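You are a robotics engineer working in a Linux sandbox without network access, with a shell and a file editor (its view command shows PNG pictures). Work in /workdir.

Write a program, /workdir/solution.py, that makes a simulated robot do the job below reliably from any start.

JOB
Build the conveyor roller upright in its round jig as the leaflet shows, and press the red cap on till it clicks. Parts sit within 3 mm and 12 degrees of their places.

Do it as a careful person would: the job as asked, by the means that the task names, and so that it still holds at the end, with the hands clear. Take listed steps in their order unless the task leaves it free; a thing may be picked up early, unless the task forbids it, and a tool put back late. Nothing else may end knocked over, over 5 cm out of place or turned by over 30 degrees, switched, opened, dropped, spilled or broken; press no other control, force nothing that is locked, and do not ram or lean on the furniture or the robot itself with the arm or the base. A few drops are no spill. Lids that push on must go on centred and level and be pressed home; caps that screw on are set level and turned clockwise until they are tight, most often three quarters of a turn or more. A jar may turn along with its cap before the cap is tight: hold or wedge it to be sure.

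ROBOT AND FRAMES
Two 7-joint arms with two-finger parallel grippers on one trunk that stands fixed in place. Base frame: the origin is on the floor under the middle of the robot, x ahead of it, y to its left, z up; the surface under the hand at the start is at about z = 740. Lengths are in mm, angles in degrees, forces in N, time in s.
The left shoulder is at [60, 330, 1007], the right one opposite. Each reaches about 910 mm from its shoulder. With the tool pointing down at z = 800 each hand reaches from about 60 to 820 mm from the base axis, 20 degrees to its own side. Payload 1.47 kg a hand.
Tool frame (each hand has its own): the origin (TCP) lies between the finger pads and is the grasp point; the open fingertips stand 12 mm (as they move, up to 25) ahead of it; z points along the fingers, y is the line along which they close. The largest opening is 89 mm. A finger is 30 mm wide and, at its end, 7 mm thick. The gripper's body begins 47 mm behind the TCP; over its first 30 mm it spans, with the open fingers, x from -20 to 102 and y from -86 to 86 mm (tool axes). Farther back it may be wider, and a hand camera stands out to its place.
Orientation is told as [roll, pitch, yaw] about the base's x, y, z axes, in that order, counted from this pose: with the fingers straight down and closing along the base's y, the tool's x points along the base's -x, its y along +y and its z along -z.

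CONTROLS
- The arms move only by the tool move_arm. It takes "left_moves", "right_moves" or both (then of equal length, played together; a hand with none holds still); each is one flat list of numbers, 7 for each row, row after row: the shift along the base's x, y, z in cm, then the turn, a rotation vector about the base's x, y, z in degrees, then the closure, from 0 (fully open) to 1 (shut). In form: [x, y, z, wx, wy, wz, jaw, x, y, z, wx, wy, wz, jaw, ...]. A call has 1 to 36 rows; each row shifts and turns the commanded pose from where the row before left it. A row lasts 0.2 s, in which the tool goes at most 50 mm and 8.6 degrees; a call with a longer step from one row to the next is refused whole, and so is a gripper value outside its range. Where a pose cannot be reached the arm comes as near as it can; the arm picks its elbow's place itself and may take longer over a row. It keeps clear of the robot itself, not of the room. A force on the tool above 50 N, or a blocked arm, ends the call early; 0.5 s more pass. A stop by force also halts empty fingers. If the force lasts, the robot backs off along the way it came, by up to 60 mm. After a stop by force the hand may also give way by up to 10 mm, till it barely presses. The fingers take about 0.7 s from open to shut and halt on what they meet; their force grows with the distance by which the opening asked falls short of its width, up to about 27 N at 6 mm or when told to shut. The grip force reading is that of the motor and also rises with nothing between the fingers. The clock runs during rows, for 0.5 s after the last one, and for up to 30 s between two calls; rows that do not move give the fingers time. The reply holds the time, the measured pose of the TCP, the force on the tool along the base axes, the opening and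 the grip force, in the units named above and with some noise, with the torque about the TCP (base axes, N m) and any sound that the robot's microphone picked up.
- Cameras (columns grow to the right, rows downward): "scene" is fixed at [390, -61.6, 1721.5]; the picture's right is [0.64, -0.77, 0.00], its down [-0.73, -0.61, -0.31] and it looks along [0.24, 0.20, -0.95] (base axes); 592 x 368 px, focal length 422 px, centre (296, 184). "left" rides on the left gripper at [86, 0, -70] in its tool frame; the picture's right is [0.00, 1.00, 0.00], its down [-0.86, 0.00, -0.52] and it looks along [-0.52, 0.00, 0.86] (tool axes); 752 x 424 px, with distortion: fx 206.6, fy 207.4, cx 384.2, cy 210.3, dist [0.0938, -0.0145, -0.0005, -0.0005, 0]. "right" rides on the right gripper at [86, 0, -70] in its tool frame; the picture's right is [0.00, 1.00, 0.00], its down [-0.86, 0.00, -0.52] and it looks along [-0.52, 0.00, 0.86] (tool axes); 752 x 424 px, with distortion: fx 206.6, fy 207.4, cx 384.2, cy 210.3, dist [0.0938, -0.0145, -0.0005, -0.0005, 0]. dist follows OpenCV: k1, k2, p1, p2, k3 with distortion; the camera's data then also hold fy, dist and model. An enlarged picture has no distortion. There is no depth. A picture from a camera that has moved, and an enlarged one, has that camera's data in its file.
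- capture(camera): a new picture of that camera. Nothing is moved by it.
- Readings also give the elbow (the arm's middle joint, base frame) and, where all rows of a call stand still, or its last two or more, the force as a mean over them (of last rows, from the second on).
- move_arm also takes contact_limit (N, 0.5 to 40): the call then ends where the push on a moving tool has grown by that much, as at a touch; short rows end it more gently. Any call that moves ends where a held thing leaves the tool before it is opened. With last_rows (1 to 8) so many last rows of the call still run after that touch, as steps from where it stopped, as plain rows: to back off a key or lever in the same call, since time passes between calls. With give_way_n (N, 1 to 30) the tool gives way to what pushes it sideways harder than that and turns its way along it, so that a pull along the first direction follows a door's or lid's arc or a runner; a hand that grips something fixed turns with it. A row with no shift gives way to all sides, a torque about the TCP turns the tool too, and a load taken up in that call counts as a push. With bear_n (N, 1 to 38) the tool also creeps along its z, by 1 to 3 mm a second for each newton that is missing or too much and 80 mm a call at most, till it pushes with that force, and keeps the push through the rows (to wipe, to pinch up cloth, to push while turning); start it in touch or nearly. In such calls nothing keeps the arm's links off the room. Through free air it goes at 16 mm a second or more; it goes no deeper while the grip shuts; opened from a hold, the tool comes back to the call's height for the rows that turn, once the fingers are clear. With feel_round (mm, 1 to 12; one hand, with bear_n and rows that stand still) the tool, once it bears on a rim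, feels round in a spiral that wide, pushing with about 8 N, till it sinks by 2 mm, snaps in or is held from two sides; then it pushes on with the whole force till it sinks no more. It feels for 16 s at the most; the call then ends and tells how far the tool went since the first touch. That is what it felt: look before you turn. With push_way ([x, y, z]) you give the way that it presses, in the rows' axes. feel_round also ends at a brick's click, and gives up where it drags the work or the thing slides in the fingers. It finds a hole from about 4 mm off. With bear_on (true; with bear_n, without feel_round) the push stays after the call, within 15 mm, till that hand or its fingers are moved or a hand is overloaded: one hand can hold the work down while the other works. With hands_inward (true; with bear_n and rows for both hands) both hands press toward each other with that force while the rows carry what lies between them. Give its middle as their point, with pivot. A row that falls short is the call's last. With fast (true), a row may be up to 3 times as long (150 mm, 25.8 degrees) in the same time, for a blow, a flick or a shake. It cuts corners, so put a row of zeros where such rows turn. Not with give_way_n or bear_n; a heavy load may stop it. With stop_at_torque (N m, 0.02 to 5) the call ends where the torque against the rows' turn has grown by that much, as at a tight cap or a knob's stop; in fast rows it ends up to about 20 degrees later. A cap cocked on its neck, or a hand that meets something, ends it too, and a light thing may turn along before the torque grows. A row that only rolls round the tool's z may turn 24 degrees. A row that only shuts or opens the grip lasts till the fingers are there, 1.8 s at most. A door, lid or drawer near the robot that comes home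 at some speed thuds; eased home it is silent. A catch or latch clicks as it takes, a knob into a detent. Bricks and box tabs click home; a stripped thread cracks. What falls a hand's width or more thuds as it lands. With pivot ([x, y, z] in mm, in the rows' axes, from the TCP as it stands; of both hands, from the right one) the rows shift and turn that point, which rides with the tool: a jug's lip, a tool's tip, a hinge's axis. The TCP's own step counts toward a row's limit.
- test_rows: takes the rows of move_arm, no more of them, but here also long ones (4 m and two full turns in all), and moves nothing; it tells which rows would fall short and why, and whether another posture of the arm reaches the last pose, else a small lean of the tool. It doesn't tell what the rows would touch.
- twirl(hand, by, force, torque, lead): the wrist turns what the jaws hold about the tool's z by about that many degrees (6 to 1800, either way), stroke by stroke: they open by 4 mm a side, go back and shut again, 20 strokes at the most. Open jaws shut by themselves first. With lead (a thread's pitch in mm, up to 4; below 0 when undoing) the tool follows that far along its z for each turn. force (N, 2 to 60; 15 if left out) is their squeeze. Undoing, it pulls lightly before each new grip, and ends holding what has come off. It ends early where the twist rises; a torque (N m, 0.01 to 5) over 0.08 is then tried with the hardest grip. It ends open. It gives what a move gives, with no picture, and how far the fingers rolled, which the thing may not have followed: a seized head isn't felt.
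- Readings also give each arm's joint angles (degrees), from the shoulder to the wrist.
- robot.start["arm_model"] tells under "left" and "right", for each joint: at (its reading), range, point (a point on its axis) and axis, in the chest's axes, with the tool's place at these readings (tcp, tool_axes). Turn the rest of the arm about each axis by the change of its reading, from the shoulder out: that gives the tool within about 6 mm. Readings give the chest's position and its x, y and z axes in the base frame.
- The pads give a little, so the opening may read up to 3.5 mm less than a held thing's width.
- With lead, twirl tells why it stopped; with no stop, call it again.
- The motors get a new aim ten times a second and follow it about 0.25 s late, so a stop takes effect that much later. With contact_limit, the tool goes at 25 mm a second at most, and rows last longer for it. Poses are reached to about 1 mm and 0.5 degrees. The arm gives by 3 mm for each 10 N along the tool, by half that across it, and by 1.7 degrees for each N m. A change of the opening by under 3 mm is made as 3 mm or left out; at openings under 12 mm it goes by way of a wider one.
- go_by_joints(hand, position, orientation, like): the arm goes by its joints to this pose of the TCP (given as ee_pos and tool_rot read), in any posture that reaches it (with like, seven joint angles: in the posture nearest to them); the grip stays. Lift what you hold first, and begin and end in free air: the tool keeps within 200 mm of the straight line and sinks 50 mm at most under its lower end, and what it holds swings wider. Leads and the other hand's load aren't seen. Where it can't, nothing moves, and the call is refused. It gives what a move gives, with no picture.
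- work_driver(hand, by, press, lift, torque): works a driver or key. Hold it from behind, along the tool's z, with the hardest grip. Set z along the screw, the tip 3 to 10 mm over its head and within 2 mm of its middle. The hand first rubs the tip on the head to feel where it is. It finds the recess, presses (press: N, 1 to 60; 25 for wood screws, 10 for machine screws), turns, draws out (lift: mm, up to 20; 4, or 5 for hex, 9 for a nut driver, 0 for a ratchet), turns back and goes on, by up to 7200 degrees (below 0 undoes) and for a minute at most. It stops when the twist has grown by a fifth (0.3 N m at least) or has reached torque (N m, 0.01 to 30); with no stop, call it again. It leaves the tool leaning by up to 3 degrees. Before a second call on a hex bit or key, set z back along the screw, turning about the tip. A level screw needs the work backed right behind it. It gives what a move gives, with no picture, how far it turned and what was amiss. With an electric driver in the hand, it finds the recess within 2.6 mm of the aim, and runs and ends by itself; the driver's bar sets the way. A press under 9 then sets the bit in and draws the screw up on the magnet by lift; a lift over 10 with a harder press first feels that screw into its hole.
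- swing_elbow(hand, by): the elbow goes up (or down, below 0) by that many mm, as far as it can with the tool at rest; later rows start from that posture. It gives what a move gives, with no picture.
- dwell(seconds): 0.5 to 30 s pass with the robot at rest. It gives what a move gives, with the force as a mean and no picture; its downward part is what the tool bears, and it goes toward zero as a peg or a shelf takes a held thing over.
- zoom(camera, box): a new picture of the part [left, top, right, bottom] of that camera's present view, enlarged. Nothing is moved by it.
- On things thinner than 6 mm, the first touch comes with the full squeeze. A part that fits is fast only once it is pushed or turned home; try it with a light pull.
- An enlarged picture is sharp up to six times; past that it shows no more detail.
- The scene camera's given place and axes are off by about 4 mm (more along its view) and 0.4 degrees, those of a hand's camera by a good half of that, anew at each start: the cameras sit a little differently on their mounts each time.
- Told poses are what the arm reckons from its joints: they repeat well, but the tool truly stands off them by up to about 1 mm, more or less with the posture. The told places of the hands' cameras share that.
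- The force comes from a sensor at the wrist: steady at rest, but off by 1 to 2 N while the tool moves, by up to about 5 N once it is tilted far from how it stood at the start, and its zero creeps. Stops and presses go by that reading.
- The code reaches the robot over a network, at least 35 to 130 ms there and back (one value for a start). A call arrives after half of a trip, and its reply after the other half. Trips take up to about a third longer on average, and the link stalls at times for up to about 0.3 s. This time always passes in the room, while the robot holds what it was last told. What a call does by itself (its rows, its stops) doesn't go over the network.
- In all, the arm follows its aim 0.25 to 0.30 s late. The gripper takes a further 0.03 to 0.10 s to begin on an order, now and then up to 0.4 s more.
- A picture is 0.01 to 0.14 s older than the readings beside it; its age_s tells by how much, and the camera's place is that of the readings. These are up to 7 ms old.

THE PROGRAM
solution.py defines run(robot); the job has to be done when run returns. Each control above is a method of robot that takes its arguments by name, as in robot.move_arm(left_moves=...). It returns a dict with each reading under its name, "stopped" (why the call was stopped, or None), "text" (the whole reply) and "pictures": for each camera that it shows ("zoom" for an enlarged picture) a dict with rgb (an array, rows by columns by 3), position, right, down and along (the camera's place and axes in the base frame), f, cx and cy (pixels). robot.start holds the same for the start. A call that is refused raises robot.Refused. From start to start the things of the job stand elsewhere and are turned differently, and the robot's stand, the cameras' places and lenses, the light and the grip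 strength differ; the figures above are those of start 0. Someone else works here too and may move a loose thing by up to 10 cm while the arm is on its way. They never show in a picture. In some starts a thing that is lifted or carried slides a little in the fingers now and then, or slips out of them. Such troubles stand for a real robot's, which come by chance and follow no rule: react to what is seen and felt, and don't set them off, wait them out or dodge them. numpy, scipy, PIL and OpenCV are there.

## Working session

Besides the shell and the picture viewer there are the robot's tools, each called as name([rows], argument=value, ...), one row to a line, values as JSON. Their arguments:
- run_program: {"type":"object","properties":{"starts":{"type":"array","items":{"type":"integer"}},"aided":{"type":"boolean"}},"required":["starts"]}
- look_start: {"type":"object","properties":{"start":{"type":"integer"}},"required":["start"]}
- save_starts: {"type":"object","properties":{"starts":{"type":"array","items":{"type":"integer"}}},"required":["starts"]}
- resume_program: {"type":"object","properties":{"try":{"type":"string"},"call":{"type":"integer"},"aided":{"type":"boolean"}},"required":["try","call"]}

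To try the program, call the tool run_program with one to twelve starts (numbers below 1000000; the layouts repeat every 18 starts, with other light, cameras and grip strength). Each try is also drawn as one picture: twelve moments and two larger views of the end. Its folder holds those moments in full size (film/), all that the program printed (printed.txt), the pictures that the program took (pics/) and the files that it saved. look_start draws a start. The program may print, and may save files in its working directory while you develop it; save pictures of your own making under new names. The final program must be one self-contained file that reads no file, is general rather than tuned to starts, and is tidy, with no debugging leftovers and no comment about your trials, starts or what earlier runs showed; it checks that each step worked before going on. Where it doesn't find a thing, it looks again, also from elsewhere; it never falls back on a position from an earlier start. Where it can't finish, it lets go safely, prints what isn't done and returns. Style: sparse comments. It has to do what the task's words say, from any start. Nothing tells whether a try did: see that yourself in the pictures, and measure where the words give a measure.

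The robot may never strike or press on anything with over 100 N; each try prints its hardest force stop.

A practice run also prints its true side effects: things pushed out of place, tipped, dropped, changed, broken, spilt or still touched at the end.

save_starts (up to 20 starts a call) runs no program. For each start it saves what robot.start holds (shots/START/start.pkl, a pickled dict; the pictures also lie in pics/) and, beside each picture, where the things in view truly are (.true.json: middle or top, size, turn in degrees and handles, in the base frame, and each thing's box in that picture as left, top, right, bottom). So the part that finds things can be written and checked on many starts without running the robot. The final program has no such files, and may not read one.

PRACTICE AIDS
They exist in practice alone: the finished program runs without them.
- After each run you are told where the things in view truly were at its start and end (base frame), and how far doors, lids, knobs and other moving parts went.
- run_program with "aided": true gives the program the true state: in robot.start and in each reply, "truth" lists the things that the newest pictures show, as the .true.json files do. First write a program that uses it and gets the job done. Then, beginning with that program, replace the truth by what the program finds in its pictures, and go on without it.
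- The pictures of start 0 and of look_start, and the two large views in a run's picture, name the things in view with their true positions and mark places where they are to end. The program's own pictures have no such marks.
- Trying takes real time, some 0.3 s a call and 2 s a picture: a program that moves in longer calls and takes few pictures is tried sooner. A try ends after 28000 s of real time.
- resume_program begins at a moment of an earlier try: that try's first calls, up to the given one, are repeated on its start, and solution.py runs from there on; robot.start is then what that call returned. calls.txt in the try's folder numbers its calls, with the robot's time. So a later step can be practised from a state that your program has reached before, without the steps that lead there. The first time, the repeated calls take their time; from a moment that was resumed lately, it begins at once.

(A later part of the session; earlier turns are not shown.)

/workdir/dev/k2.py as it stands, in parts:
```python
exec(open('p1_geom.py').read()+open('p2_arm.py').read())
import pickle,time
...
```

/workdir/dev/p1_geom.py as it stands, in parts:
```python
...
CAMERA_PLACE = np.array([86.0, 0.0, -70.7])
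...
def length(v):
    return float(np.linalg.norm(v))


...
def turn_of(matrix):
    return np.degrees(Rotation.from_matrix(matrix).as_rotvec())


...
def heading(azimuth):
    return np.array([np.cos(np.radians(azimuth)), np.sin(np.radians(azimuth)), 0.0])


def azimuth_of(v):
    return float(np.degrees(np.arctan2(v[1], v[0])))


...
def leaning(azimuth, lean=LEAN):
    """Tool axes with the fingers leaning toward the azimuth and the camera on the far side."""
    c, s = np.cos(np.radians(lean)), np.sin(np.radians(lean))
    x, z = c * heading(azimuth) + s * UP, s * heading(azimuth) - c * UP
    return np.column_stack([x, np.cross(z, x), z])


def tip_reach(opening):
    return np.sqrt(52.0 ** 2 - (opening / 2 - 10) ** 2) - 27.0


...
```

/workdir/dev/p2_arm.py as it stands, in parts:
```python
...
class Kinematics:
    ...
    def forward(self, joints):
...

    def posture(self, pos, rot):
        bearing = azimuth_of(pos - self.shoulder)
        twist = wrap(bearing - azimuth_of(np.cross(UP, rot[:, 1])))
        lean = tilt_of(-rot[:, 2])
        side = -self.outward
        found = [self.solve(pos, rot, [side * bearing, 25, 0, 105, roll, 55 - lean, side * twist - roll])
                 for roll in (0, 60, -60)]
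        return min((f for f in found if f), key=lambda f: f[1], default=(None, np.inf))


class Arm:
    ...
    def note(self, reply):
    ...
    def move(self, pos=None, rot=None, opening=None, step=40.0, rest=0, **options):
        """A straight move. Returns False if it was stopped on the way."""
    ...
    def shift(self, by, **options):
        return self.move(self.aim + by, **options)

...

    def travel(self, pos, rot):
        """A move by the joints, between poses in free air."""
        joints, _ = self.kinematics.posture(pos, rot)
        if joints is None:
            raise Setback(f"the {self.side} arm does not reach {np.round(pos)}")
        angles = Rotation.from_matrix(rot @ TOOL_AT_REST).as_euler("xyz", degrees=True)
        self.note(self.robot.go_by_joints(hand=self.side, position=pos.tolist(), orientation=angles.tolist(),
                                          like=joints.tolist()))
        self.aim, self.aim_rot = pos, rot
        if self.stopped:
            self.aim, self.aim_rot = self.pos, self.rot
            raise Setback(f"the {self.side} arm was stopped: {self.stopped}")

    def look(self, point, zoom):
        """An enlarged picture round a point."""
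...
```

```bash
cd /workdir/dev; cat > p3_view.py <<'EOF'

# ---------------------------------------------------------------- pictures

class View:
    """An enlarged (so undistorted) picture, with the hand's pose and opening if a hand took it."""

    def __init__(self, picture, position=None, hand=None):
        self.rgb = np.asarray(picture["rgb"], np.float32)
        self.soft = cv2.GaussianBlur(np.sqrt(self.rgb + 8), (0, 0), 0.8)
        self.position = np.array(picture["position"] if position is None else position, float)
        self.axes = np.array([picture["right"], picture["down"], picture["along"]], float)
        self.focal = picture["f"]
        self.middle = np.array([picture["cx"], picture["cy"]]) - 0.5
        self.size = np.array(self.rgb.shape[1::-1])
        self.hand = hand

    def project(self, points):
        local = (points - self.position) @ self.axes.T
        return self.middle + self.focal * local[..., :2] / np.maximum(local[..., 2:], 1.0)

    def scale(self, points):
        """Pixels a millimetre."""
        return self.focal / np.maximum((points - self.position) @ self.axes[2], 1.0)

    def sample(self, image, pixels):
        grid = pixels.reshape(len(pixels), -1, 2).astype(np.float32)
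        values = cv2.remap(image, grid, None, cv2.INTER_LINEAR, borderMode=cv2.BORDER_REPLICATE)
        return values.reshape(pixels.shape[:-1] + image.shape[2:])

    def shows(self, points):
        """Which points are in the picture and not behind the fingers or the gripper's body."""
        pixels = self.project(points)
        seen = np.all((pixels > 3) & (pixels < self.size - 4), axis=-1)
        if self.hand:
            pos, rot, opening = self.hand
            eye, local = (self.position - pos) @ rot, (points - pos) @ rot
            for low, high in hand_boxes(opening):
                with np.errstate(divide="ignore", invalid="ignore"):
                    a, b = (low - eye) / (local - eye), (high - eye) / (local - eye)
                enter, leave = np.minimum(a, b).max(-1), np.maximum(a, b).min(-1)
                seen &= ~((enter < leave) & (enter < 1) & (leave > 0))
        return seen


def hand_boxes(opening):
    """The fingers, their links and the gripper's body as boxes in the tool frame."""
    half, tip = opening / 2, tip_reach(opening)
    boxes = [([-25, -52, -150], [27, 52, -45])]
    for low, high in (([-16, half, tip - 41], [16, half + 8, tip + 0.5]),
                      ([-10, half, tip - 56], [10, half + 17, tip - 7]),
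                      ([-15, half * 0.55, -75], [15, half * 0.75 + 53, tip - 44])):
        boxes += [(low, high), ([low[0], -high[1], low[2]], [high[0], -low[1], high[2]])]
    return np.array(boxes, float)

EOF
python3 - <<'EOF'
s=open('p2_arm.py').read()
s=s.replace('''    def posture(self, pos, rot):''','''    def follow(self, joints, pos, rot):
        """The joints after a straight move, made with the least motion as the robot does it."""
        for _ in range(60):
            at, axes_at, points, axes = self.forward(joints)
            miss = np.r_[pos - at, 4 * turn_of(rot @ axes_at.T)]
            if length(miss) < 0.1:
                return joints
            rates = np.vstack([np.radians(np.cross(axes, at - points)).T, 4 * axes.T])
            step = np.linalg.lstsq(rates, miss * min(1.0, 12 / length(miss)), rcond=None)[0]
            joints = np.clip(joints + np.clip(step, -10, 10), self.limits[0] + 3, self.limits[1] - 3)
        return None

    def posture(self, pos, rot):''')
s=s.replace('''    def travel(self, pos, rot):
        """A move by the joints, between poses in free air."""
        joints, _ = self.kinematics.posture(pos, rot)
        if joints is None:''','''    def travel(self, pos, rot, toward=None):
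        """A move by the joints through free air, into a posture that suits going straight on to `toward`."""
        joints, _ = self.kinematics.posture(pos if toward is None else toward, rot)
        if joints is not None:
            joints = self.kinematics.follow(joints, pos, rot)
        if joints is None:''')
s=s.replace("self.note(self.robot.go_by_joints(","self.wanted = joints\n        self.note(self.robot.go_by_joints(")
open('p2_arm.py','w').write(s)
EOF
cat > c1.py <<'EOF'
import pickle, time
def run(robot):
    T=robot.start['truth']; log=open('log.txt','w'); D={'truth':T}
    arms={s:Arm(robot,s) for s in ('left','right')}
    def keep(name,v):
        D[name]=dict(rgb=v.rgb.astype('u1'),position=v.position,right=v.axes[0],down=v.axes[1],along=v.axes[2],f=v.focal,cx=v.middle[0]+.5,cy=v.middle[1]+.5,hand=v.hand)
    def trav(a,*x,**k):
        t=time.time();a.travel(*x,**k);print(a.side,np.round(a.wanted),a.joints,np.round(a.pos-a.aim,1),a.text.split('\n')[0],round(time.time()-t,1),[l for l in a.text.split('\n') if 'lean' in l],file=log)
    def park(a):
        s=a.kinematics.outward; trav(a,np.array([400,240*s,1060.]),leaning(-15*s,10))
    S=np.array([t for t in T if 'shaft' in t['name']][0]['centre']); B=S+[75,0,-21]
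    for a in arms.values(): park(a)
    for a in arms.values():
        s=a.kinematics.outward
        R=leaning(0,20); eye=B+[-70,170*s,400]
        trav(a,eye-R@CAMERA_PLACE,R); a.move(rest=2)
        keep(a.side+'_survey',a.look(B+[0,170*s,0],2))
        keep(a.side+'_survey3a',a.look(B+[0,80*s,0],3))
        for t in [t for t in T if (t['centre'][1]>0)==(s>0) and 'board' not in t['name'] and 'plate' not in t['name'] and 'leaflet' not in t['name']]:
            c=np.array(t['centre']); name=a.side+'_'+t['name'].split()[-2]+t['name'].split()[-1]+str(T.index(t))
            az=azimuth_of(c-a.kinematics.shoulder) ; R=leaning(az)
            if 'shaft' in name: R=leaning(0,31)
            eye=np.array([c[0],c[1],746+(215 if 'jig' in name or 'shaft' in name else 185)]); p=eye-R@CAMERA_PLACE
            trav(a,p+[0,0,40],R,toward=p); a.move(p,rest=2)
            keep(name+'_a',a.look(c,2.2 if 'shaft' in name else 3.3))
            if a.side+'_fingers' not in D or 'wheel' in name:
                keep(a.side+'_fingers' if a.side+'_fingers' not in D else name+'_f',a.look(a.pos+a.rot@[0,0,5],2.6))
            a.shift(-60*heading(az if 'shaft' not in name else 0),rest=2)
            keep(name+'_b',a.look(c,2.2 if 'shaft' in name else 3.3))
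        park(a)
    pickle.dump(D,open('data.pkl','wb'))
EOF
cat p1_geom.py p2_arm.py p3_view.py c1.py > ../solution.py
```

```text
(no output)
```

run_program(starts=[1,2,4,5,21,25], aided=true)

```text
start 1: the program ran to its end; ended at 70 s after 66 calls; force stops 0; side effects: none; picture: runs/012_start1/film.png
truly, at the start (base frame, mm): round roller jig middle [639.0, -45.0, 766.0], turned 152.0 degrees; six-sided roller shaft middle [550.0, -11.0, 767.0], turned -91.0 degrees; black conveyor wheel middle [550.0, 131.0, 753.0], turned -56.0 degrees; long white spacer middle [669.0, 67.0, 764.0], turned -69.0 degrees; black conveyor wheel middle [754.0, -117.0, 753.0], turned 164.0 degrees; short blue spacer middle [462.0, -164.0, 751.0], turned 98.0 degrees; black conveyor wheel middle [583.0, 238.0, 753.0], turned 104.0 degrees; orange drive gear middle [573.0, -178.0, 754.0], turned 97.0 degrees; yellow bearing bush middle [469.0, -238.0, 751.0], turned -107.0 degrees; red retaining cap middle [477.0, 49.0, 753.0], turned 65.0 degrees; roller kit board middle [625.0, -10.0, 754.0], turned -90.0 degrees
truly, at the end (base frame, mm): round roller jig middle [639.0, -45.0, 766.0], turned 152.0 degrees; six-sided roller shaft middle [550.0, -11.0, 767.0], turned -91.0 degrees; black conveyor wheel middle [550.0, 131.0, 753.0], turned -56.0 degrees; long white spacer middle [669.0, 67.0, 764.0], turned -69.0 degrees; black conveyor wheel middle [754.0, -117.0, 753.0], turned 164.0 degrees; short blue spacer middle [462.0, -164.0, 751.0], turned 98.0 degrees; black conveyor wheel middle [583.0, 238.0, 753.0], turned 104.0 degrees; orange drive gear middle [573.0, -178.0, 754.0], turned 97.0 degrees; yellow bearing bush middle [469.0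, -238.0, 751.0], turned -107.0 degrees; red retaining cap middle [477.0, 49.0, 753.0], turned 65.0 degrees

start 2: the program ran to its end; ended at 63 s after 67 calls; force stops 0; side effects: none; picture: runs/012_start2/film.png
truly, at the start (base frame, mm): round roller jig middle [679.0, 67.0, 766.0], turned 150.0 degrees; six-sided roller shaft middle [550.0, -11.0, 767.0], turned -107.0 degrees; black conveyor wheel middle [634.0, 265.0, 753.0], turned 154.0 degrees; long white spacer middle [706.0, -176.0, 764.0], turned -70.0 degrees; black conveyor wheel middle [548.0, 245.0, 753.0], turned 122.0 degrees; short blue spacer middle [736.0, -221.0, 757.0], turned -56.0 degrees; black conveyor wheel middle [494.0, 65.0, 753.0], turned 15.0 degrees; orange drive gear middle [464.0, -11.0, 751.0], turned -11.0 degrees; yellow bearing bush middle [670.0, -112.0, 753.0], turned -38.0 degrees; red retaining cap middle [718.0, -128.0, 753.0], turned -153.0 degrees; roller kit board middle [625.0, -10.0, 754.0], turned -90.0 degrees; blue resist-coated plate middle [142.0, 610.0, 1052.0], turned -90.0 degrees
truly, at the end (base frame, mm): round roller jig middle [679.0, 67.0, 766.0], turned 150.0 degrees; six-sided roller shaft middle [550.0, -11.0, 767.0], turned -107.0 degrees; black conveyor wheel middle [634.0, 265.0, 753.0], turned 154.0 degrees; long white spacer middle [706.0, -176.0, 764.0], turned -70.0 degrees; black conveyor wheel middle [548.0, 245.0, 753.0], turned 122.0 degrees; short blue spacer middle [736.0, -221.0, 757.0], turned -56.0 degrees; black conveyor wheel middle [494.0, 65.0, 753.0], turned 15.0 degrees; orange drive gear middle [464.0, -11.0, 751.0], turned -11.0 degrees; yellow bearing bush middle [670.0, -112.0, 753.0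], turned -38.0 degrees; red retaining cap middle [718.0, -128.0, 753.0], turned -153.0 degrees

start 4: the program ran to its end; ended at 66 s after 67 calls; force stops 0; side effects: none; picture: runs/012_start4/film.png
truly, at the start (base frame, mm): round roller jig middle [649.0, -244.0, 766.0], turned -118.0 degrees; six-sided roller shaft middle [650.0, 39.0, 767.0], turned -35.0 degrees; black conveyor wheel middle [579.0, 78.0, 753.0], turned -10.0 degrees; long white spacer middle [795.0, -255.0, 764.0], turned 76.0 degrees; black conveyor wheel middle [740.0, 222.0, 753.0], turned -56.0 degrees; short blue spacer middle [598.0, -20.0, 757.0], turned -30.0 degrees; black conveyor wheel middle [567.0, 198.0, 751.0], turned 160.0 degrees; orange drive gear middle [599.0, -120.0, 754.0], turned 80.0 degrees; yellow bearing bush middle [842.0, -195.0, 753.0], turned -17.0 degrees; red retaining cap middle [718.0, 71.0, 753.0], turned 30.0 degrees; roller kit board middle [725.0, 40.0, 754.0], turned -90.0 degrees
truly, at the end (base frame, mm): round roller jig middle [649.0, -244.0, 766.0], turned -118.0 degrees; six-sided roller shaft middle [650.0, 39.0, 767.0], turned -37.0 degrees; black conveyor wheel middle [579.0, 78.0, 753.0], turned -10.0 degrees; long white spacer middle [795.0, -255.0, 764.0], turned 76.0 degrees; black conveyor wheel middle [740.0, 222.0, 753.0], turned -56.0 degrees; short blue spacer middle [598.0, -20.0, 757.0], turned -30.0 degrees; black conveyor wheel middle [567.0, 198.0, 751.0], turned 160.0 degrees; orange drive gear middle [672.0, -124.0, 754.0], turned 72.0 degrees; yellow bearing bush middle [842.0, -195.0, 753.0], turned -17.0 degrees; red retaining cap middle [718.0, 71.0, 753.0], turned 30.0 degrees

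start 5: the program ran to its end; ended at 67 s after 67 calls; force stops 0; side effects: none; picture: runs/012_start5/film.png
truly, at the start (base frame, mm): round roller jig middle [650.0, 49.0, 766.0], turned 96.0 degrees; six-sided roller shaft middle [550.0, -11.0, 767.0], turned -95.0 degrees; black conveyor wheel middle [487.0, 180.0, 753.0], turned 52.0 degrees; long white spacer middle [512.0, -106.0, 764.0], turned -169.0 degrees; black conveyor wheel middle [614.0, 185.0, 753.0], turned -13.0 degrees; short blue spacer middle [714.0, -145.0, 757.0], turned 63.0 degrees; black conveyor wheel middle [621.0, 276.0, 753.0], turned 139.0 degrees; orange drive gear middle [607.0, -299.0, 754.0], turned 164.0 degrees; yellow bearing bush middle [746.0, -43.0, 753.0], turned -58.0 degrees; red retaining cap middle [549.0, -216.0, 753.0], turned 50.0 degrees; roller kit board middle [625.0, -10.0, 754.0], turned -90.0 degrees
truly, at the end (base frame, mm): round roller jig middle [650.0, 49.0, 766.0], turned 96.0 degrees; six-sided roller shaft middle [550.0, -11.0, 767.0], turned -95.0 degrees; black conveyor wheel middle [487.0, 180.0, 753.0], turned 52.0 degrees; long white spacer middle [512.0, -106.0, 764.0], turned -169.0 degrees; black conveyor wheel middle [614.0, 185.0, 753.0], turned -13.0 degrees; short blue spacer middle [714.0, -145.0, 757.0], turned 63.0 degrees; black conveyor wheel middle [621.0, 276.0, 753.0], turned 139.0 degrees; orange drive gear middle [607.0, -299.0, 754.0], turned 164.0 degrees; yellow bearing bush middle [746.0, -43.0, 753.0], turned -58.0 degrees; red retaining cap middle [549.0, -216.0, 753.0], turned 50.0 degrees

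start 21: the program ran to its end; ended at 67 s after 67 calls; force stops 0; side effects: none; picture: runs/012_start21/film.png
truly, at the start (base frame, mm): round roller jig middle [698.0, 46.0, 766.0], turned -179.0 degrees; six-sided roller shaft middle [600.0, -11.0, 767.0], turned -94.0 degrees; black conveyor wheel middle [654.0, 166.0, 753.0], turned 178.0 degrees; long white spacer middle [701.0, -33.0, 764.0], turned 54.0 degrees; black conveyor wheel middle [564.0, 247.0, 753.0], turned -144.0 degrees; short blue spacer middle [792.0, -255.0, 757.0], turned 101.0 degrees; black conveyor wheel middle [687.0, 290.0, 753.0], turned 142.0 degrees; orange drive gear middle [570.0, -207.0, 754.0], turned -12.0 degrees; yellow bearing bush middle [577.0, -309.0, 753.0], turned 37.0 degrees; red retaining cap middle [781.0, -130.0, 753.0], turned 57.0 degrees; roller kit board middle [675.0, -10.0, 754.0], turned -90.0 degrees
truly, at the end (base frame, mm): round roller jig middle [698.0, 46.0, 766.0], turned -179.0 degrees; six-sided roller shaft middle [600.0, -11.0, 767.0], turned -94.0 degrees; black conveyor wheel middle [654.0, 166.0, 753.0], turned 178.0 degrees; long white spacer middle [701.0, -33.0, 764.0], turned 54.0 degrees; black conveyor wheel middle [564.0, 247.0, 753.0], turned -144.0 degrees; short blue spacer middle [792.0, -255.0, 757.0], turned 101.0 degrees; black conveyor wheel middle [687.0, 290.0, 753.0], turned 142.0 degrees; orange drive gear middle [570.0, -207.0, 754.0], turned -12.0 degrees; yellow bearing bush middle [577.0, -309.0, 753.0], turned 37.0 degrees; red retaining cap middle [781.0, -130.0, 753.0], turned 57.0 degrees

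start 25: the program ran to its end; ended at 67 s after 66 calls; force stops 0; side effects: none; picture: runs/012_start25/film.png
truly, at the start (base frame, mm): round roller jig middle [678.0, -71.0, 766.0], turned 178.0 degrees; six-sided roller shaft middle [600.0, -11.0, 767.0], turned -87.0 degrees; black conveyor wheel middle [626.0, 310.0, 753.0], turned -121.0 degrees; long white spacer middle [794.0, -201.0, 764.0], turned -176.0 degrees; black conveyor wheel middle [732.0, 109.0, 753.0], turned -54.0 degrees; short blue spacer middle [790.0, -79.0, 757.0], turned 140.0 degrees; black conveyor wheel middle [559.0, 229.0, 753.0], turned 25.0 degrees; orange drive gear middle [778.0, -260.0, 754.0], turned 156.0 degrees; yellow bearing bush middle [559.0, -76.0, 753.0], turned -57.0 degrees; red retaining cap middle [754.0, -94.0, 753.0], turned 179.0 degrees; roller kit board middle [675.0, -10.0, 754.0], turned -90.0 degrees; blue resist-coated plate middle [222.0, 610.0, 1052.0], turned -90.0 degrees
truly, at the end (base frame, mm): round roller jig middle [678.0, -71.0, 766.0], turned 178.0 degrees; six-sided roller shaft middle [600.0, -11.0, 767.0], turned -87.0 degrees; black conveyor wheel middle [626.0, 310.0, 753.0], turned -121.0 degrees; long white spacer middle [794.0, -201.0, 764.0], turned -176.0 degrees; black conveyor wheel middle [732.0, 109.0, 753.0], turned -54.0 degrees; short blue spacer middle [790.0, -79.0, 757.0], turned 140.0 degrees; black conveyor wheel middle [559.0, 229.0, 753.0], turned 25.0 degrees; orange drive gear middle [778.0, -260.0, 754.0], turned 156.0 degrees; yellow bearing bush middle [559.0, -76.0, 753.0], turned -57.0 degrees; red retaining cap middle [754.0, -94.0, 753.0], turned 179.0 degrees; blue resist-coated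 plate middle [222.0, 610.0, 1052.0], turned -90.0 degrees
```

```bash
cd /workdir; ls; ls dev runs shots; cat dev/p1_geom.py dev/p2_arm.py dev/p3_view.py
```

```text
dev
m.png
pics
runs
shots
solution.py
start0
dev:
base.py
c1.py
e1.py
e2.py
e3.py
e4.py
e5.py
e6.py
e7.py
k1.py
k2.py
m1.py
m2.py
mont.py
p1_geom.py
p2_arm.py
p3_view.py
rect1.py
vis0.py

runs:
002_start0
003_start4
004_start0
005_start0
006_start0
007_start0
008_start0
009_start0
010_start0
011_start0
011_start1
011_start4
011_start5
012_start1
012_start2
012_start21
012_start25
012_start4
012_start5

shots:
0
1
2
3
4
5
6
7
"""Builds the conveyor roller in its jig.

Parts are pinched with the fingers' corners and the hand leaning, so that the hand's
camera looks down the bore and the hand can follow each part down the shaft.
Lengths are in mm, angles in degrees.
"""
from dataclasses import dataclass, field

import cv2
import numpy as np
from scipy import ndimage
from scipy.spatial.transform import Rotation

UP = np.array([0.0, 0.0, 1.0])
TOOL_AT_REST = np.diag([-1.0, 1.0, -1.0])
LEAN = 47.0
FULL_OPENING = 89.0
CAMERA_PLACE = np.array([86.0, 0.0, -70.7])
CAMERA_AXES = np.array([[0.0, 1.0, 0.0], [-0.8563, 0.0, -0.5165], [-0.5165, 0.0, 0.8563]])


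class Setback(Exception):
    """A step did not work, and may be tried again."""


class GiveUp(Exception):
    """The job cannot be finished."""


# ---------------------------------------------------------------- geometry

def unit(v):
    v = np.asarray(v, float)
    return v / np.linalg.norm(v, axis=-1, keepdims=True)


def length(v):
    return float(np.linalg.norm(v))


def turn(vector):
    return cv2.Rodrigues(np.radians(np.asarray(vector, float)))[0]


def turn_of(matrix):
    return np.degrees(Rotation.from_matrix(matrix).as_rotvec())


def turn_between(a, b):
    axis = np.cross(a, b)
    angle = np.degrees(np.arctan2(length(axis), a @ b))
    return turn(axis / max(length(axis), 1e-9) * angle)


def heading(azimuth):
    return np.array([np.cos(np.radians(azimuth)), np.sin(np.radians(azimuth)), 0.0])


def azimuth_of(v):
    return float(np.degrees(np.arctan2(v[1], v[0])))


def tilt_of(axis):
    return float(np.degrees(np.arccos(np.clip(axis[2], -1, 1))))


def wrap(angle, period=360.0):
    return (angle + period / 2) % period - period / 2


def leaning(azimuth, lean=LEAN):
    """Tool axes with the fingers leaning toward the azimuth and the camera on the far side."""
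    c, s = np.cos(np.radians(lean)), np.sin(np.radians(lean))
    x, z = c * heading(azimuth) + s * UP, s * heading(azimuth) - c * UP
    return np.column_stack([x, np.cross(z, x), z])


def tip_reach(opening):
    return np.sqrt(52.0 ** 2 - (opening / 2 - 10) ** 2) - 27.0


def finger_corner(opening):
    """The corner of the pads that is lowest in a leaning hand, in the tool frame."""
    return np.array([-15.0, 0.0, tip_reach(opening)])


# ---------------------------------------------------------------- arms

class Kinematics:
    def __init__(self, start, side):
        model = start["arm_model"][side]
        chest, axes = np.array(start["chest position"]), np.array(start["chest axes"])
        self.zero = np.array(model["at"])
        self.limits = np.array(model["range"]).T
        self.points = np.array(model["point"]) @ axes + chest
        self.axes = unit(np.array(model["axis"]) @ axes)
        self.tcp = np.array(model["tcp"]) @ axes + chest
        self.tool = (np.array(model["tool_axes"]) @ axes).T
        self.shoulder = self.points[0]
        self.outward = np.sign(self.shoulder[1] - chest[1])

    def forward(self, joints):
        rot, shift, points, axes = np.eye(3), np.zeros(3), [], []
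        for point, axis, change in zip(self.points, self.axes, joints - self.zero):
            points.append(rot @ point + shift)
            axes.append(rot @ axis)
            step = turn(axis * change)
            shift = shift + rot @ (point - step @ point)
            rot = rot @ step
        return rot @ self.tcp + shift, rot @ self.tool, np.array(points), np.array(axes)

    def elbow_out(self, points):
        return self.outward * (points[3, 1] - self.shoulder[1])

    def solve(self, pos, rot, seed):
        """Joints for a pose, with the elbow up and off the room at the robot's side."""
        joints = np.array(seed, float)
        liking = np.diag([0.0, 0.0, 1.0, 0.0, 0.45, 0.0, 0.0])
        for _ in range(60):
            at, axes_at, points, axes = self.forward(joints)
            miss = np.r_[pos - at, 4 * turn_of(rot @ axes_at.T)]
            pose_rates = np.vstack([np.radians(np.cross(axes, at - points)).T, 4 * axes.T])
            out = max(self.elbow_out(points) + 10, 0.0)
            out_rates = np.zeros(7)
            if out:
                out_rates[:3] = self.outward * np.radians(np.cross(axes, points[3] - points))[:3, 1]
            step = np.linalg.lstsq(np.vstack([20 * pose_rates, liking, 2 * out_rates, np.eye(7)]),
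                                   np.r_[20 * miss, -liking @ joints, -2 * out, np.zeros(7)], rcond=None)[0]
            step *= min(1.0, 15 / max(np.abs(step).max(), 1e-9))
            joints = np.clip(joints + step, self.limits[0] + 6, self.limits[1] - 6)
            if np.abs(step).max() < 0.2:
                break
        stretch = length(points[5] - points[0])
        if length(miss) > 1.5 or self.elbow_out(points) > 25 or stretch > 644:
            return None
        return joints, length(liking @ joints) + max(stretch - 620, 0)

    def follow(self, joints, pos, rot):
        """The joints after a straight move, made with the least motion as the robot does it."""
        for _ in range(60):
            at, axes_at, points, axes = self.forward(joints)
            miss = np.r_[pos - at, 4 * turn_of(rot @ axes_at.T)]
            if length(miss) < 0.1:
                return joints
            rates = np.vstack([np.radians(np.cross(axes, at - points)).T, 4 * axes.T])
            step = np.linalg.lstsq(rates, miss * min(1.0, 12 / length(miss)), rcond=None)[0]
            joints = np.clip(joints + np.clip(step, -10, 10), self.limits[0] + 3, self.limits[1] - 3)
        return None

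    def posture(self, pos, rot):
        bearing = azimuth_of(pos - self.shoulder)
        twist = wrap(bearing - azimuth_of(np.cross(UP, rot[:, 1])))
        lean = tilt_of(-rot[:, 2])
        side = -self.outward
        found = [self.solve(pos, rot, [side * bearing, 25, 0, 105, roll, 55 - lean, side * twist - roll])
                 for roll in (0, 60, -60)]
        return min((f for f in found if f), key=lambda f: f[1], default=(None, np.inf))


class Arm:
    def __init__(self, robot, side):
        self.robot, self.side = robot, side
        self.kinematics = Kinematics(robot.start, side)
        self.lens = robot.start["pictures"][side]
        self.mount = np.zeros(3)
        self.opening = FULL_OPENING
        self.note(robot.start)
        self.aim, self.aim_rot = self.pos, self.rot

    def note(self, reply):
        def reading(name):
            return np.array(reply[f"{self.side}_{name}"], float)
        self.pos = reading("ee_pos")
        self.rot = Rotation.from_euler("xyz", reading("tool_rot"), degrees=True).as_matrix() @ TOOL_AT_REST
        self.force = reading("mean force" if f"{self.side}_mean force" in reply else "force")
        self.width = float(reading("grip_width"))
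        self.joints = reading("joint angles")
        self.stopped, self.text = reply["stopped"], reply["text"]

    def move(self, pos=None, rot=None, opening=None, step=40.0, rest=0, **options):
        """A straight move. Returns False if it was stopped on the way."""
        pos = self.aim if pos is None else np.asarray(pos, float)
        rot = self.aim_rot if rot is None else rot
        self.opening = self.opening if opening is None else min(opening, FULL_OPENING)
        closure = 1 - self.opening / FULL_OPENING
        start, shift, spin = self.aim, pos - self.aim, turn_of(rot @ self.aim_rot.T)
        count = int(max(1, np.ceil(length(shift) / step), np.ceil(length(spin) / min(7.0, step))))
        rows = [[*shift / count / 10, *spin / count, closure]] * count + [[0] * 6 + [closure]] * rest
        self.aim, self.aim_rot = pos, rot
        for first in range(0, len(rows), 36):
            flat = [float(v) for row in rows[first:first + 36] for v in row]
            self.note(self.robot.move_arm(**{f"{self.side}_moves": flat}, **options))
            if self.stopped:
                if length(spin) > 1 or length(shift) < 1:
                    self.aim, self.aim_rot = self.pos, self.rot
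                else:
                    self.aim = start + unit(shift) * ((self.pos - start) @ unit(shift))
                return False
        return True

    def shift(self, by, **options):
        return self.move(self.aim + by, **options)

    def settle(self, pos, within=0.6):
        """Moves to pos and takes out what the joints' friction leaves."""
        self.move(pos, rest=2)
        for _ in range(4):
            if length(pos - self.pos) < within:
                break
            self.shift(0.7 * (pos - self.pos), rest=2)

    def travel(self, pos, rot, toward=None):
        """A move by the joints through free air, into a posture that suits going straight on to `toward`."""
        joints, _ = self.kinematics.posture(pos if toward is None else toward, rot)
        if joints is not None:
            joints = self.kinematics.follow(joints, pos, rot)
        if joints is None:
            raise Setback(f"the {self.side} arm does not reach {np.round(pos)}")
        angles = Rotation.from_matrix(rot @ TOOL_AT_REST).as_euler("xyz", degrees=True)
        self.wanted = joints
        self.note(self.robot.go_by_joints(hand=self.side, position=pos.tolist(), orientation=angles.tolist(),
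                                          like=joints.tolist()))
        self.aim, self.aim_rot = pos, rot
        if self.stopped:
            self.aim, self.aim_rot = self.pos, self.rot
            raise Setback(f"the {self.side} arm was stopped: {self.stopped}")

    def look(self, point, zoom):
        """An enlarged picture round a point."""
        x, y, depth = CAMERA_AXES @ ((point - self.pos) @ self.rot - CAMERA_PLACE - self.mount)
        square = (x * x + y * y) / depth ** 2
        bend = 1 + np.dot(self.lens.get("dist", [0, 0])[:2], [square, square ** 2])
        middle = np.array([self.lens["cx"], self.lens["cy"]]) + self.lens["f"] * bend * np.array([x, y]) / depth
        size = np.array(self.lens["rgb"].shape[1::-1], float)
        half = size / 2 / zoom
        middle = np.clip(middle, half + 0.01, size - half - 0.01)
        picture = self.robot.zoom(camera=self.side, box=np.r_[middle - half, middle + half].tolist())["pictures"]["zoom"]
        rot = np.column_stack([picture["right"], picture["down"], picture["along"]]) @ CAMERA_AXES
        return View(picture, self.pos + rot @ (CAMERA_PLACE + self.mount), (self.pos, rot, self.width))


# ---------------------------------------------------------------- pictures

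class View:
    """An enlarged (so undistorted) picture, with the hand's pose and opening if a hand took it."""

    def __init__(self, picture, position=None, hand=None):
        self.rgb = np.asarray(picture["rgb"], np.float32)
        self.soft = cv2.GaussianBlur(np.sqrt(self.rgb + 8), (0, 0), 0.8)
        self.position = np.array(picture["position"] if position is None else position, float)
        self.axes = np.array([picture["right"], picture["down"], picture["along"]], float)
        self.focal = picture["f"]
        self.middle = np.array([picture["cx"], picture["cy"]]) - 0.5
        self.size = np.array(self.rgb.shape[1::-1])
        self.hand = hand

    def project(self, points):
        local = (points - self.position) @ self.axes.T
        return self.middle + self.focal * local[..., :2] / np.maximum(local[..., 2:], 1.0)

    def scale(self, points):
        """Pixels a millimetre."""
        return self.focal / np.maximum((points - self.position) @ self.axes[2], 1.0)

    def sample(self, image, pixels):
        grid = pixels.reshape(len(pixels), -1, 2).astype(np.float32)
        values = cv2.remap(image, grid, None, cv2.INTER_LINEAR, borderMode=cv2.BORDER_REPLICATE)
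        return values.reshape(pixels.shape[:-1] + image.shape[2:])

    def shows(self, points):
        """Which points are in the picture and not behind the fingers or the gripper's body."""
        pixels = self.project(points)
        seen = np.all((pixels > 3) & (pixels < self.size - 4), axis=-1)
        if self.hand:
            pos, rot, opening = self.hand
            eye, local = (self.position - pos) @ rot, (points - pos) @ rot
            for low, high in hand_boxes(opening):
                with np.errstate(divide="ignore", invalid="ignore"):
                    a, b = (low - eye) / (local - eye), (high - eye) / (local - eye)
                enter, leave = np.minimum(a, b).max(-1), np.maximum(a, b).min(-1)
                seen &= ~((enter < leave) & (enter < 1) & (leave > 0))
        return seen


def hand_boxes(opening):
    """The fingers, their links and the gripper's body as boxes in the tool frame."""
    half, tip = opening / 2, tip_reach(opening)
    boxes = [([-25, -52, -150], [27, 52, -45])]
    for low, high in (([-16, half, tip - 41], [16, half + 8, tip + 0.5]),
                      ([-10, half, tip - 56], [10, half + 17, tip - 7]),
                      ([-15, half * 0.55, -75], [15, half * 0.75 + 53, tip - 44])):
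        boxes += [(low, high), ([low[0], -high[1], low[2]], [high[0], -low[1], high[2]])]
    return np.array(boxes, float)
```

```bash
cd /workdir; cat dev/c1.py; cat dev/mont.py dev/vis0.py; ls runs/012_start1 runs/012_start1/pics | head -60; cat runs/012_start1/log.txt | head -40
```

```text
import pickle, time
def run(robot):
    T=robot.start['truth']; log=open('log.txt','w'); D={'truth':T}
    arms={s:Arm(robot,s) for s in ('left','right')}
    def keep(name,v):
        D[name]=dict(rgb=v.rgb.astype('u1'),position=v.position,right=v.axes[0],down=v.axes[1],along=v.axes[2],f=v.focal,cx=v.middle[0]+.5,cy=v.middle[1]+.5,hand=v.hand)
    def trav(a,*x,**k):
        t=time.time();a.travel(*x,**k);print(a.side,np.round(a.wanted),a.joints,np.round(a.pos-a.aim,1),a.text.split('\n')[0],round(time.time()-t,1),[l for l in a.text.split('\n') if 'lean' in l],file=log)
    def park(a):
        s=a.kinematics.outward; trav(a,np.array([400,240*s,1060.]),leaning(-15*s,10))
    S=np.array([t for t in T if 'shaft' in t['name']][0]['centre']); B=S+[75,0,-21]
    for a in arms.values(): park(a)
    for a in arms.values():
        s=a.kinematics.outward
        R=leaning(0,20); eye=B+[-70,170*s,400]
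        trav(a,eye-R@CAMERA_PLACE,R); a.move(rest=2)
        keep(a.side+'_survey',a.look(B+[0,170*s,0],2))
        keep(a.side+'_survey3a',a.look(B+[0,80*s,0],3))
        for t in [t for t in T if (t['centre'][1]>0)==(s>0) and 'board' not in t['name'] and 'plate' not in t['name'] and 'leaflet' not in t['name']]:
            c=np.array(t['centre']); name=a.side+'_'+t['name'].split()[-2]+t['name'].split()[-1]+str(T.index(t))
            az=azimuth_of(c-a.kinematics.shoulder) ; R=leaning(az)
            if 'shaft' in name: R=leaning(0,31)
            eye=np.array([c[0],c[1],746+(215 if 'jig' in name or 'shaft' in name else 185)]); p=eye-R@CAMERA_PLACE
            trav(a,p+[0,0,40],R,toward=p); a.move(p,rest=2)
            keep(name+'_a',a.look(c,2.2 if 'shaft' in name else 3.3))
            if a.side+'_fingers' not in D or 'wheel' in name:
                keep(a.side+'_fingers' if a.side+'_fingers' not in D else name+'_f',a.look(a.pos+a.rot@[0,0,5],2.6))
            a.shift(-60*heading(az if 'shaft' not in name else 0),rest=2)
            keep(name+'_b',a.look(c,2.2 if 'shaft' in name else 3.3))
        park(a)
    pickle.dump(D,open('data.pkl','wb'))
import sys
from PIL import Image, ImageDraw
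def mont(files,cols,out='/workdir/m.png',scale=1):
    ims=[Image.open(f).convert('RGB') for f in files]
    w=int(max(i.width for i in ims)*scale);h=int(max(i.height for i in ims)*scale)
    W=Image.new('RGB',(w*cols,h*((len(ims)+cols-1)//cols)))
    for k,i in enumerate(ims):
        i=i.resize((int(i.width*scale),int(i.height*scale)),Image.LANCZOS)
        ImageDraw.Draw(i).text((3,3),'/'.join(files[k].split('/')[-2:]),fill=(255,255,0))
        W.paste(i,(k%cols*w,k//cols*h))
    W.save(out)
if __name__=='__main__':
    mont(sys.argv[3:],int(sys.argv[1]),scale=float(sys.argv[2]))
from base import *
import pickle
def load(f): return pickle.load(open(f,'rb'))
def proj(c,P):
    P=np.asarray(P,float)-c['position']
    d=P@c['along']; x=(P@c['right'])/d; y=(P@c['down'])/d
    if 'dist' in c:
        r2=x*x+y*y;k=1+c['dist'][0]*r2+c['dist'][1]*r2*r2;x=x*k;y=y*k
    return c['cx']+c['f']*x-.5,c['cy']+c.get('fy',c['f'])*y-.5
def ortho(c,o,ex,ey,w,h,s):
    a,b=np.meshgrid(np.arange(-w*s,w*s+1)/s,np.arange(-h*s,h*s+1)/s)
    u,v=proj(c,np.array(o)+a[...,None]*np.array(ex)+b[...,None]*np.array(ey))
    return cv2.remap(c['rgb'],u.astype('f4'),v.astype('f4'),cv2.INTER_CUBIC)
runs/012_start1:
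calls.txt
data.pkl
film
film.png
log.txt
pics
printed.txt
solution.py

runs/012_start1/pics:
000_left.json
000_left.png
000_right.json
000_right.png
000_scene.json
000_scene.png
006_zoom.json
006_zoom.png
007_zoom.json
007_zoom.png
011_zoom.json
011_zoom.png
012_zoom.json
012_zoom.png
014_zoom.json
014_zoom.png
018_zoom.json
018_zoom.png
020_zoom.json
020_zoom.png
023_zoom.json
023_zoom.png
024_zoom.json
024_zoom.png
027_zoom.json
027_zoom.png
030_zoom.json
030_zoom.png
033_zoom.json
033_zoom.png
038_zoom.json
038_zoom.png
039_zoom.json
039_zoom.png
042_zoom.json
042_zoom.png
043_zoom.json
043_zoom.png
046_zoom.json
046_zoom.png
049_zoom.json
049_zoom.png
052_zoom.json
052_zoom.png
055_zoom.json
055_zoom.png
056_zoom.json
056_zoom.png
059_zoom.json
left [  0. -34.  11. 134.   7.  69.  -7.] [  2.1 -34.    9.6 134.6   6.7  69.   -6.4] [-0.2  0.3  0. ] t: 3.6 2.3 []
right [  0. -34.  11. 134.   7.  69.  -7.] [  1.1 -34.1  10.5 134.6   7.1  69.1  -6.6] [-0.3 -0.1 -0.1] t: 7.0 2.3 []
left [  9. -16.  14. 126.  -5.  52.  26.] [  8.8 -15.7  14.3 125.1  -4.9  52.2  25.4] [ 0.1 -0.4 -0.2] t: 8.5 1.1 []
left [ 22.  13.  -0. 150.  -0. -31.  -0.] [ 22.4  13.5  -0.5 150.3  -0.4 -31.    0.5] [-0.1  0.1  0.1] t: 12.3 1.6 []
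left [ 23.  30.   0. 121.  -0. -18.  -0.] [ 22.6  29.8   0.8 121.4   0.  -18.3  -0.4] [0.8 0.1 0.2] t: 16.9 1.2 []
left [ 10.  14.  -0. 150.  -0. -31.  -0.] [ 12.4  13.9  -3.2 149.9  -2.2 -31.1   2. ] [0.3 1.8 0.3] t: 20.9 0.9 []
left [ 34.  10.  -0. 155.  -0. -33.  -0.] [ 3.410e+01  1.050e+01 -3.000e-01  1.555e+02 -4.000e-01 -3.300e+01
  1.000e-01] [-0.2  0.7 -0.6] t: 25.9 1.3 []
left [  0. -34.  11. 134.   7.  69.  -7.] [  0.9 -34.   10.5 134.4   7.3  69.3  -6.8] [-0.1 -0.2  0.4] t: 32.7 2.0 []
right [  6. -18.  14. 127.  -3.  51.  22.] [  6.  -17.6  14.1 126.9  -3.2  51.7  21.4] [0.2 0.2 0.5] t: 34.1 0.9 []
right [ 26.  23.  -0. 126.   0. -16.   0.] [ 27.5  23.1  -2.3 125.9  -4.5 -16.1   4.6] [-0.2  0.2  0. ] t: 37.6 1.4 []
right [ 40.   9.  -1. 126. -45.  27.  76.] [ 41.2   9.3  -2.9 126.  -45.1  26.4  76.3] [0.2 0.2 0.5] t: 42.8 1.6 []
right [ 17.  38.  -0. 106.   0. -11.   0.] [ 16.8  38.4  -0.4 105.6  -4.  -10.9   3.8] [ 0.4 -0.1 -0.1] t: 48.2 1.8 []
right [ 22.   2.  -0. 168.   0. -38.  -0.] [ 23.3   2.   -1.4 168.4  -1.  -37.3   0.6] [ 0.1 -0.3  0. ] t: 53.8 1.7 []
right [ 17.  14.  -0. 149.   0. -30.  -0.] [ 19.2  14.4  -3.  149.2  -1.2 -30.7   1.5] [-0.7  0.2 -0.4] t: 58.7 1.4 []
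right [ 13.   0.  -0. 171.   0. -39.  -0.] [ 1.340e+01  0.000e+00 -7.000e-01  1.714e+02  1.000e-01 -3.830e+01
  1.000e-01] [ 0.2 -0.1 -0.1] t: 63.5 0.9 []
right [  0. -34.  11. 134.   7.  69.  -7.] [  1.5 -34.   10.2 134.5   6.8  69.1  -6.6] [ 0.1 -0.2  0.3] t: 69.6 2.2 []
```

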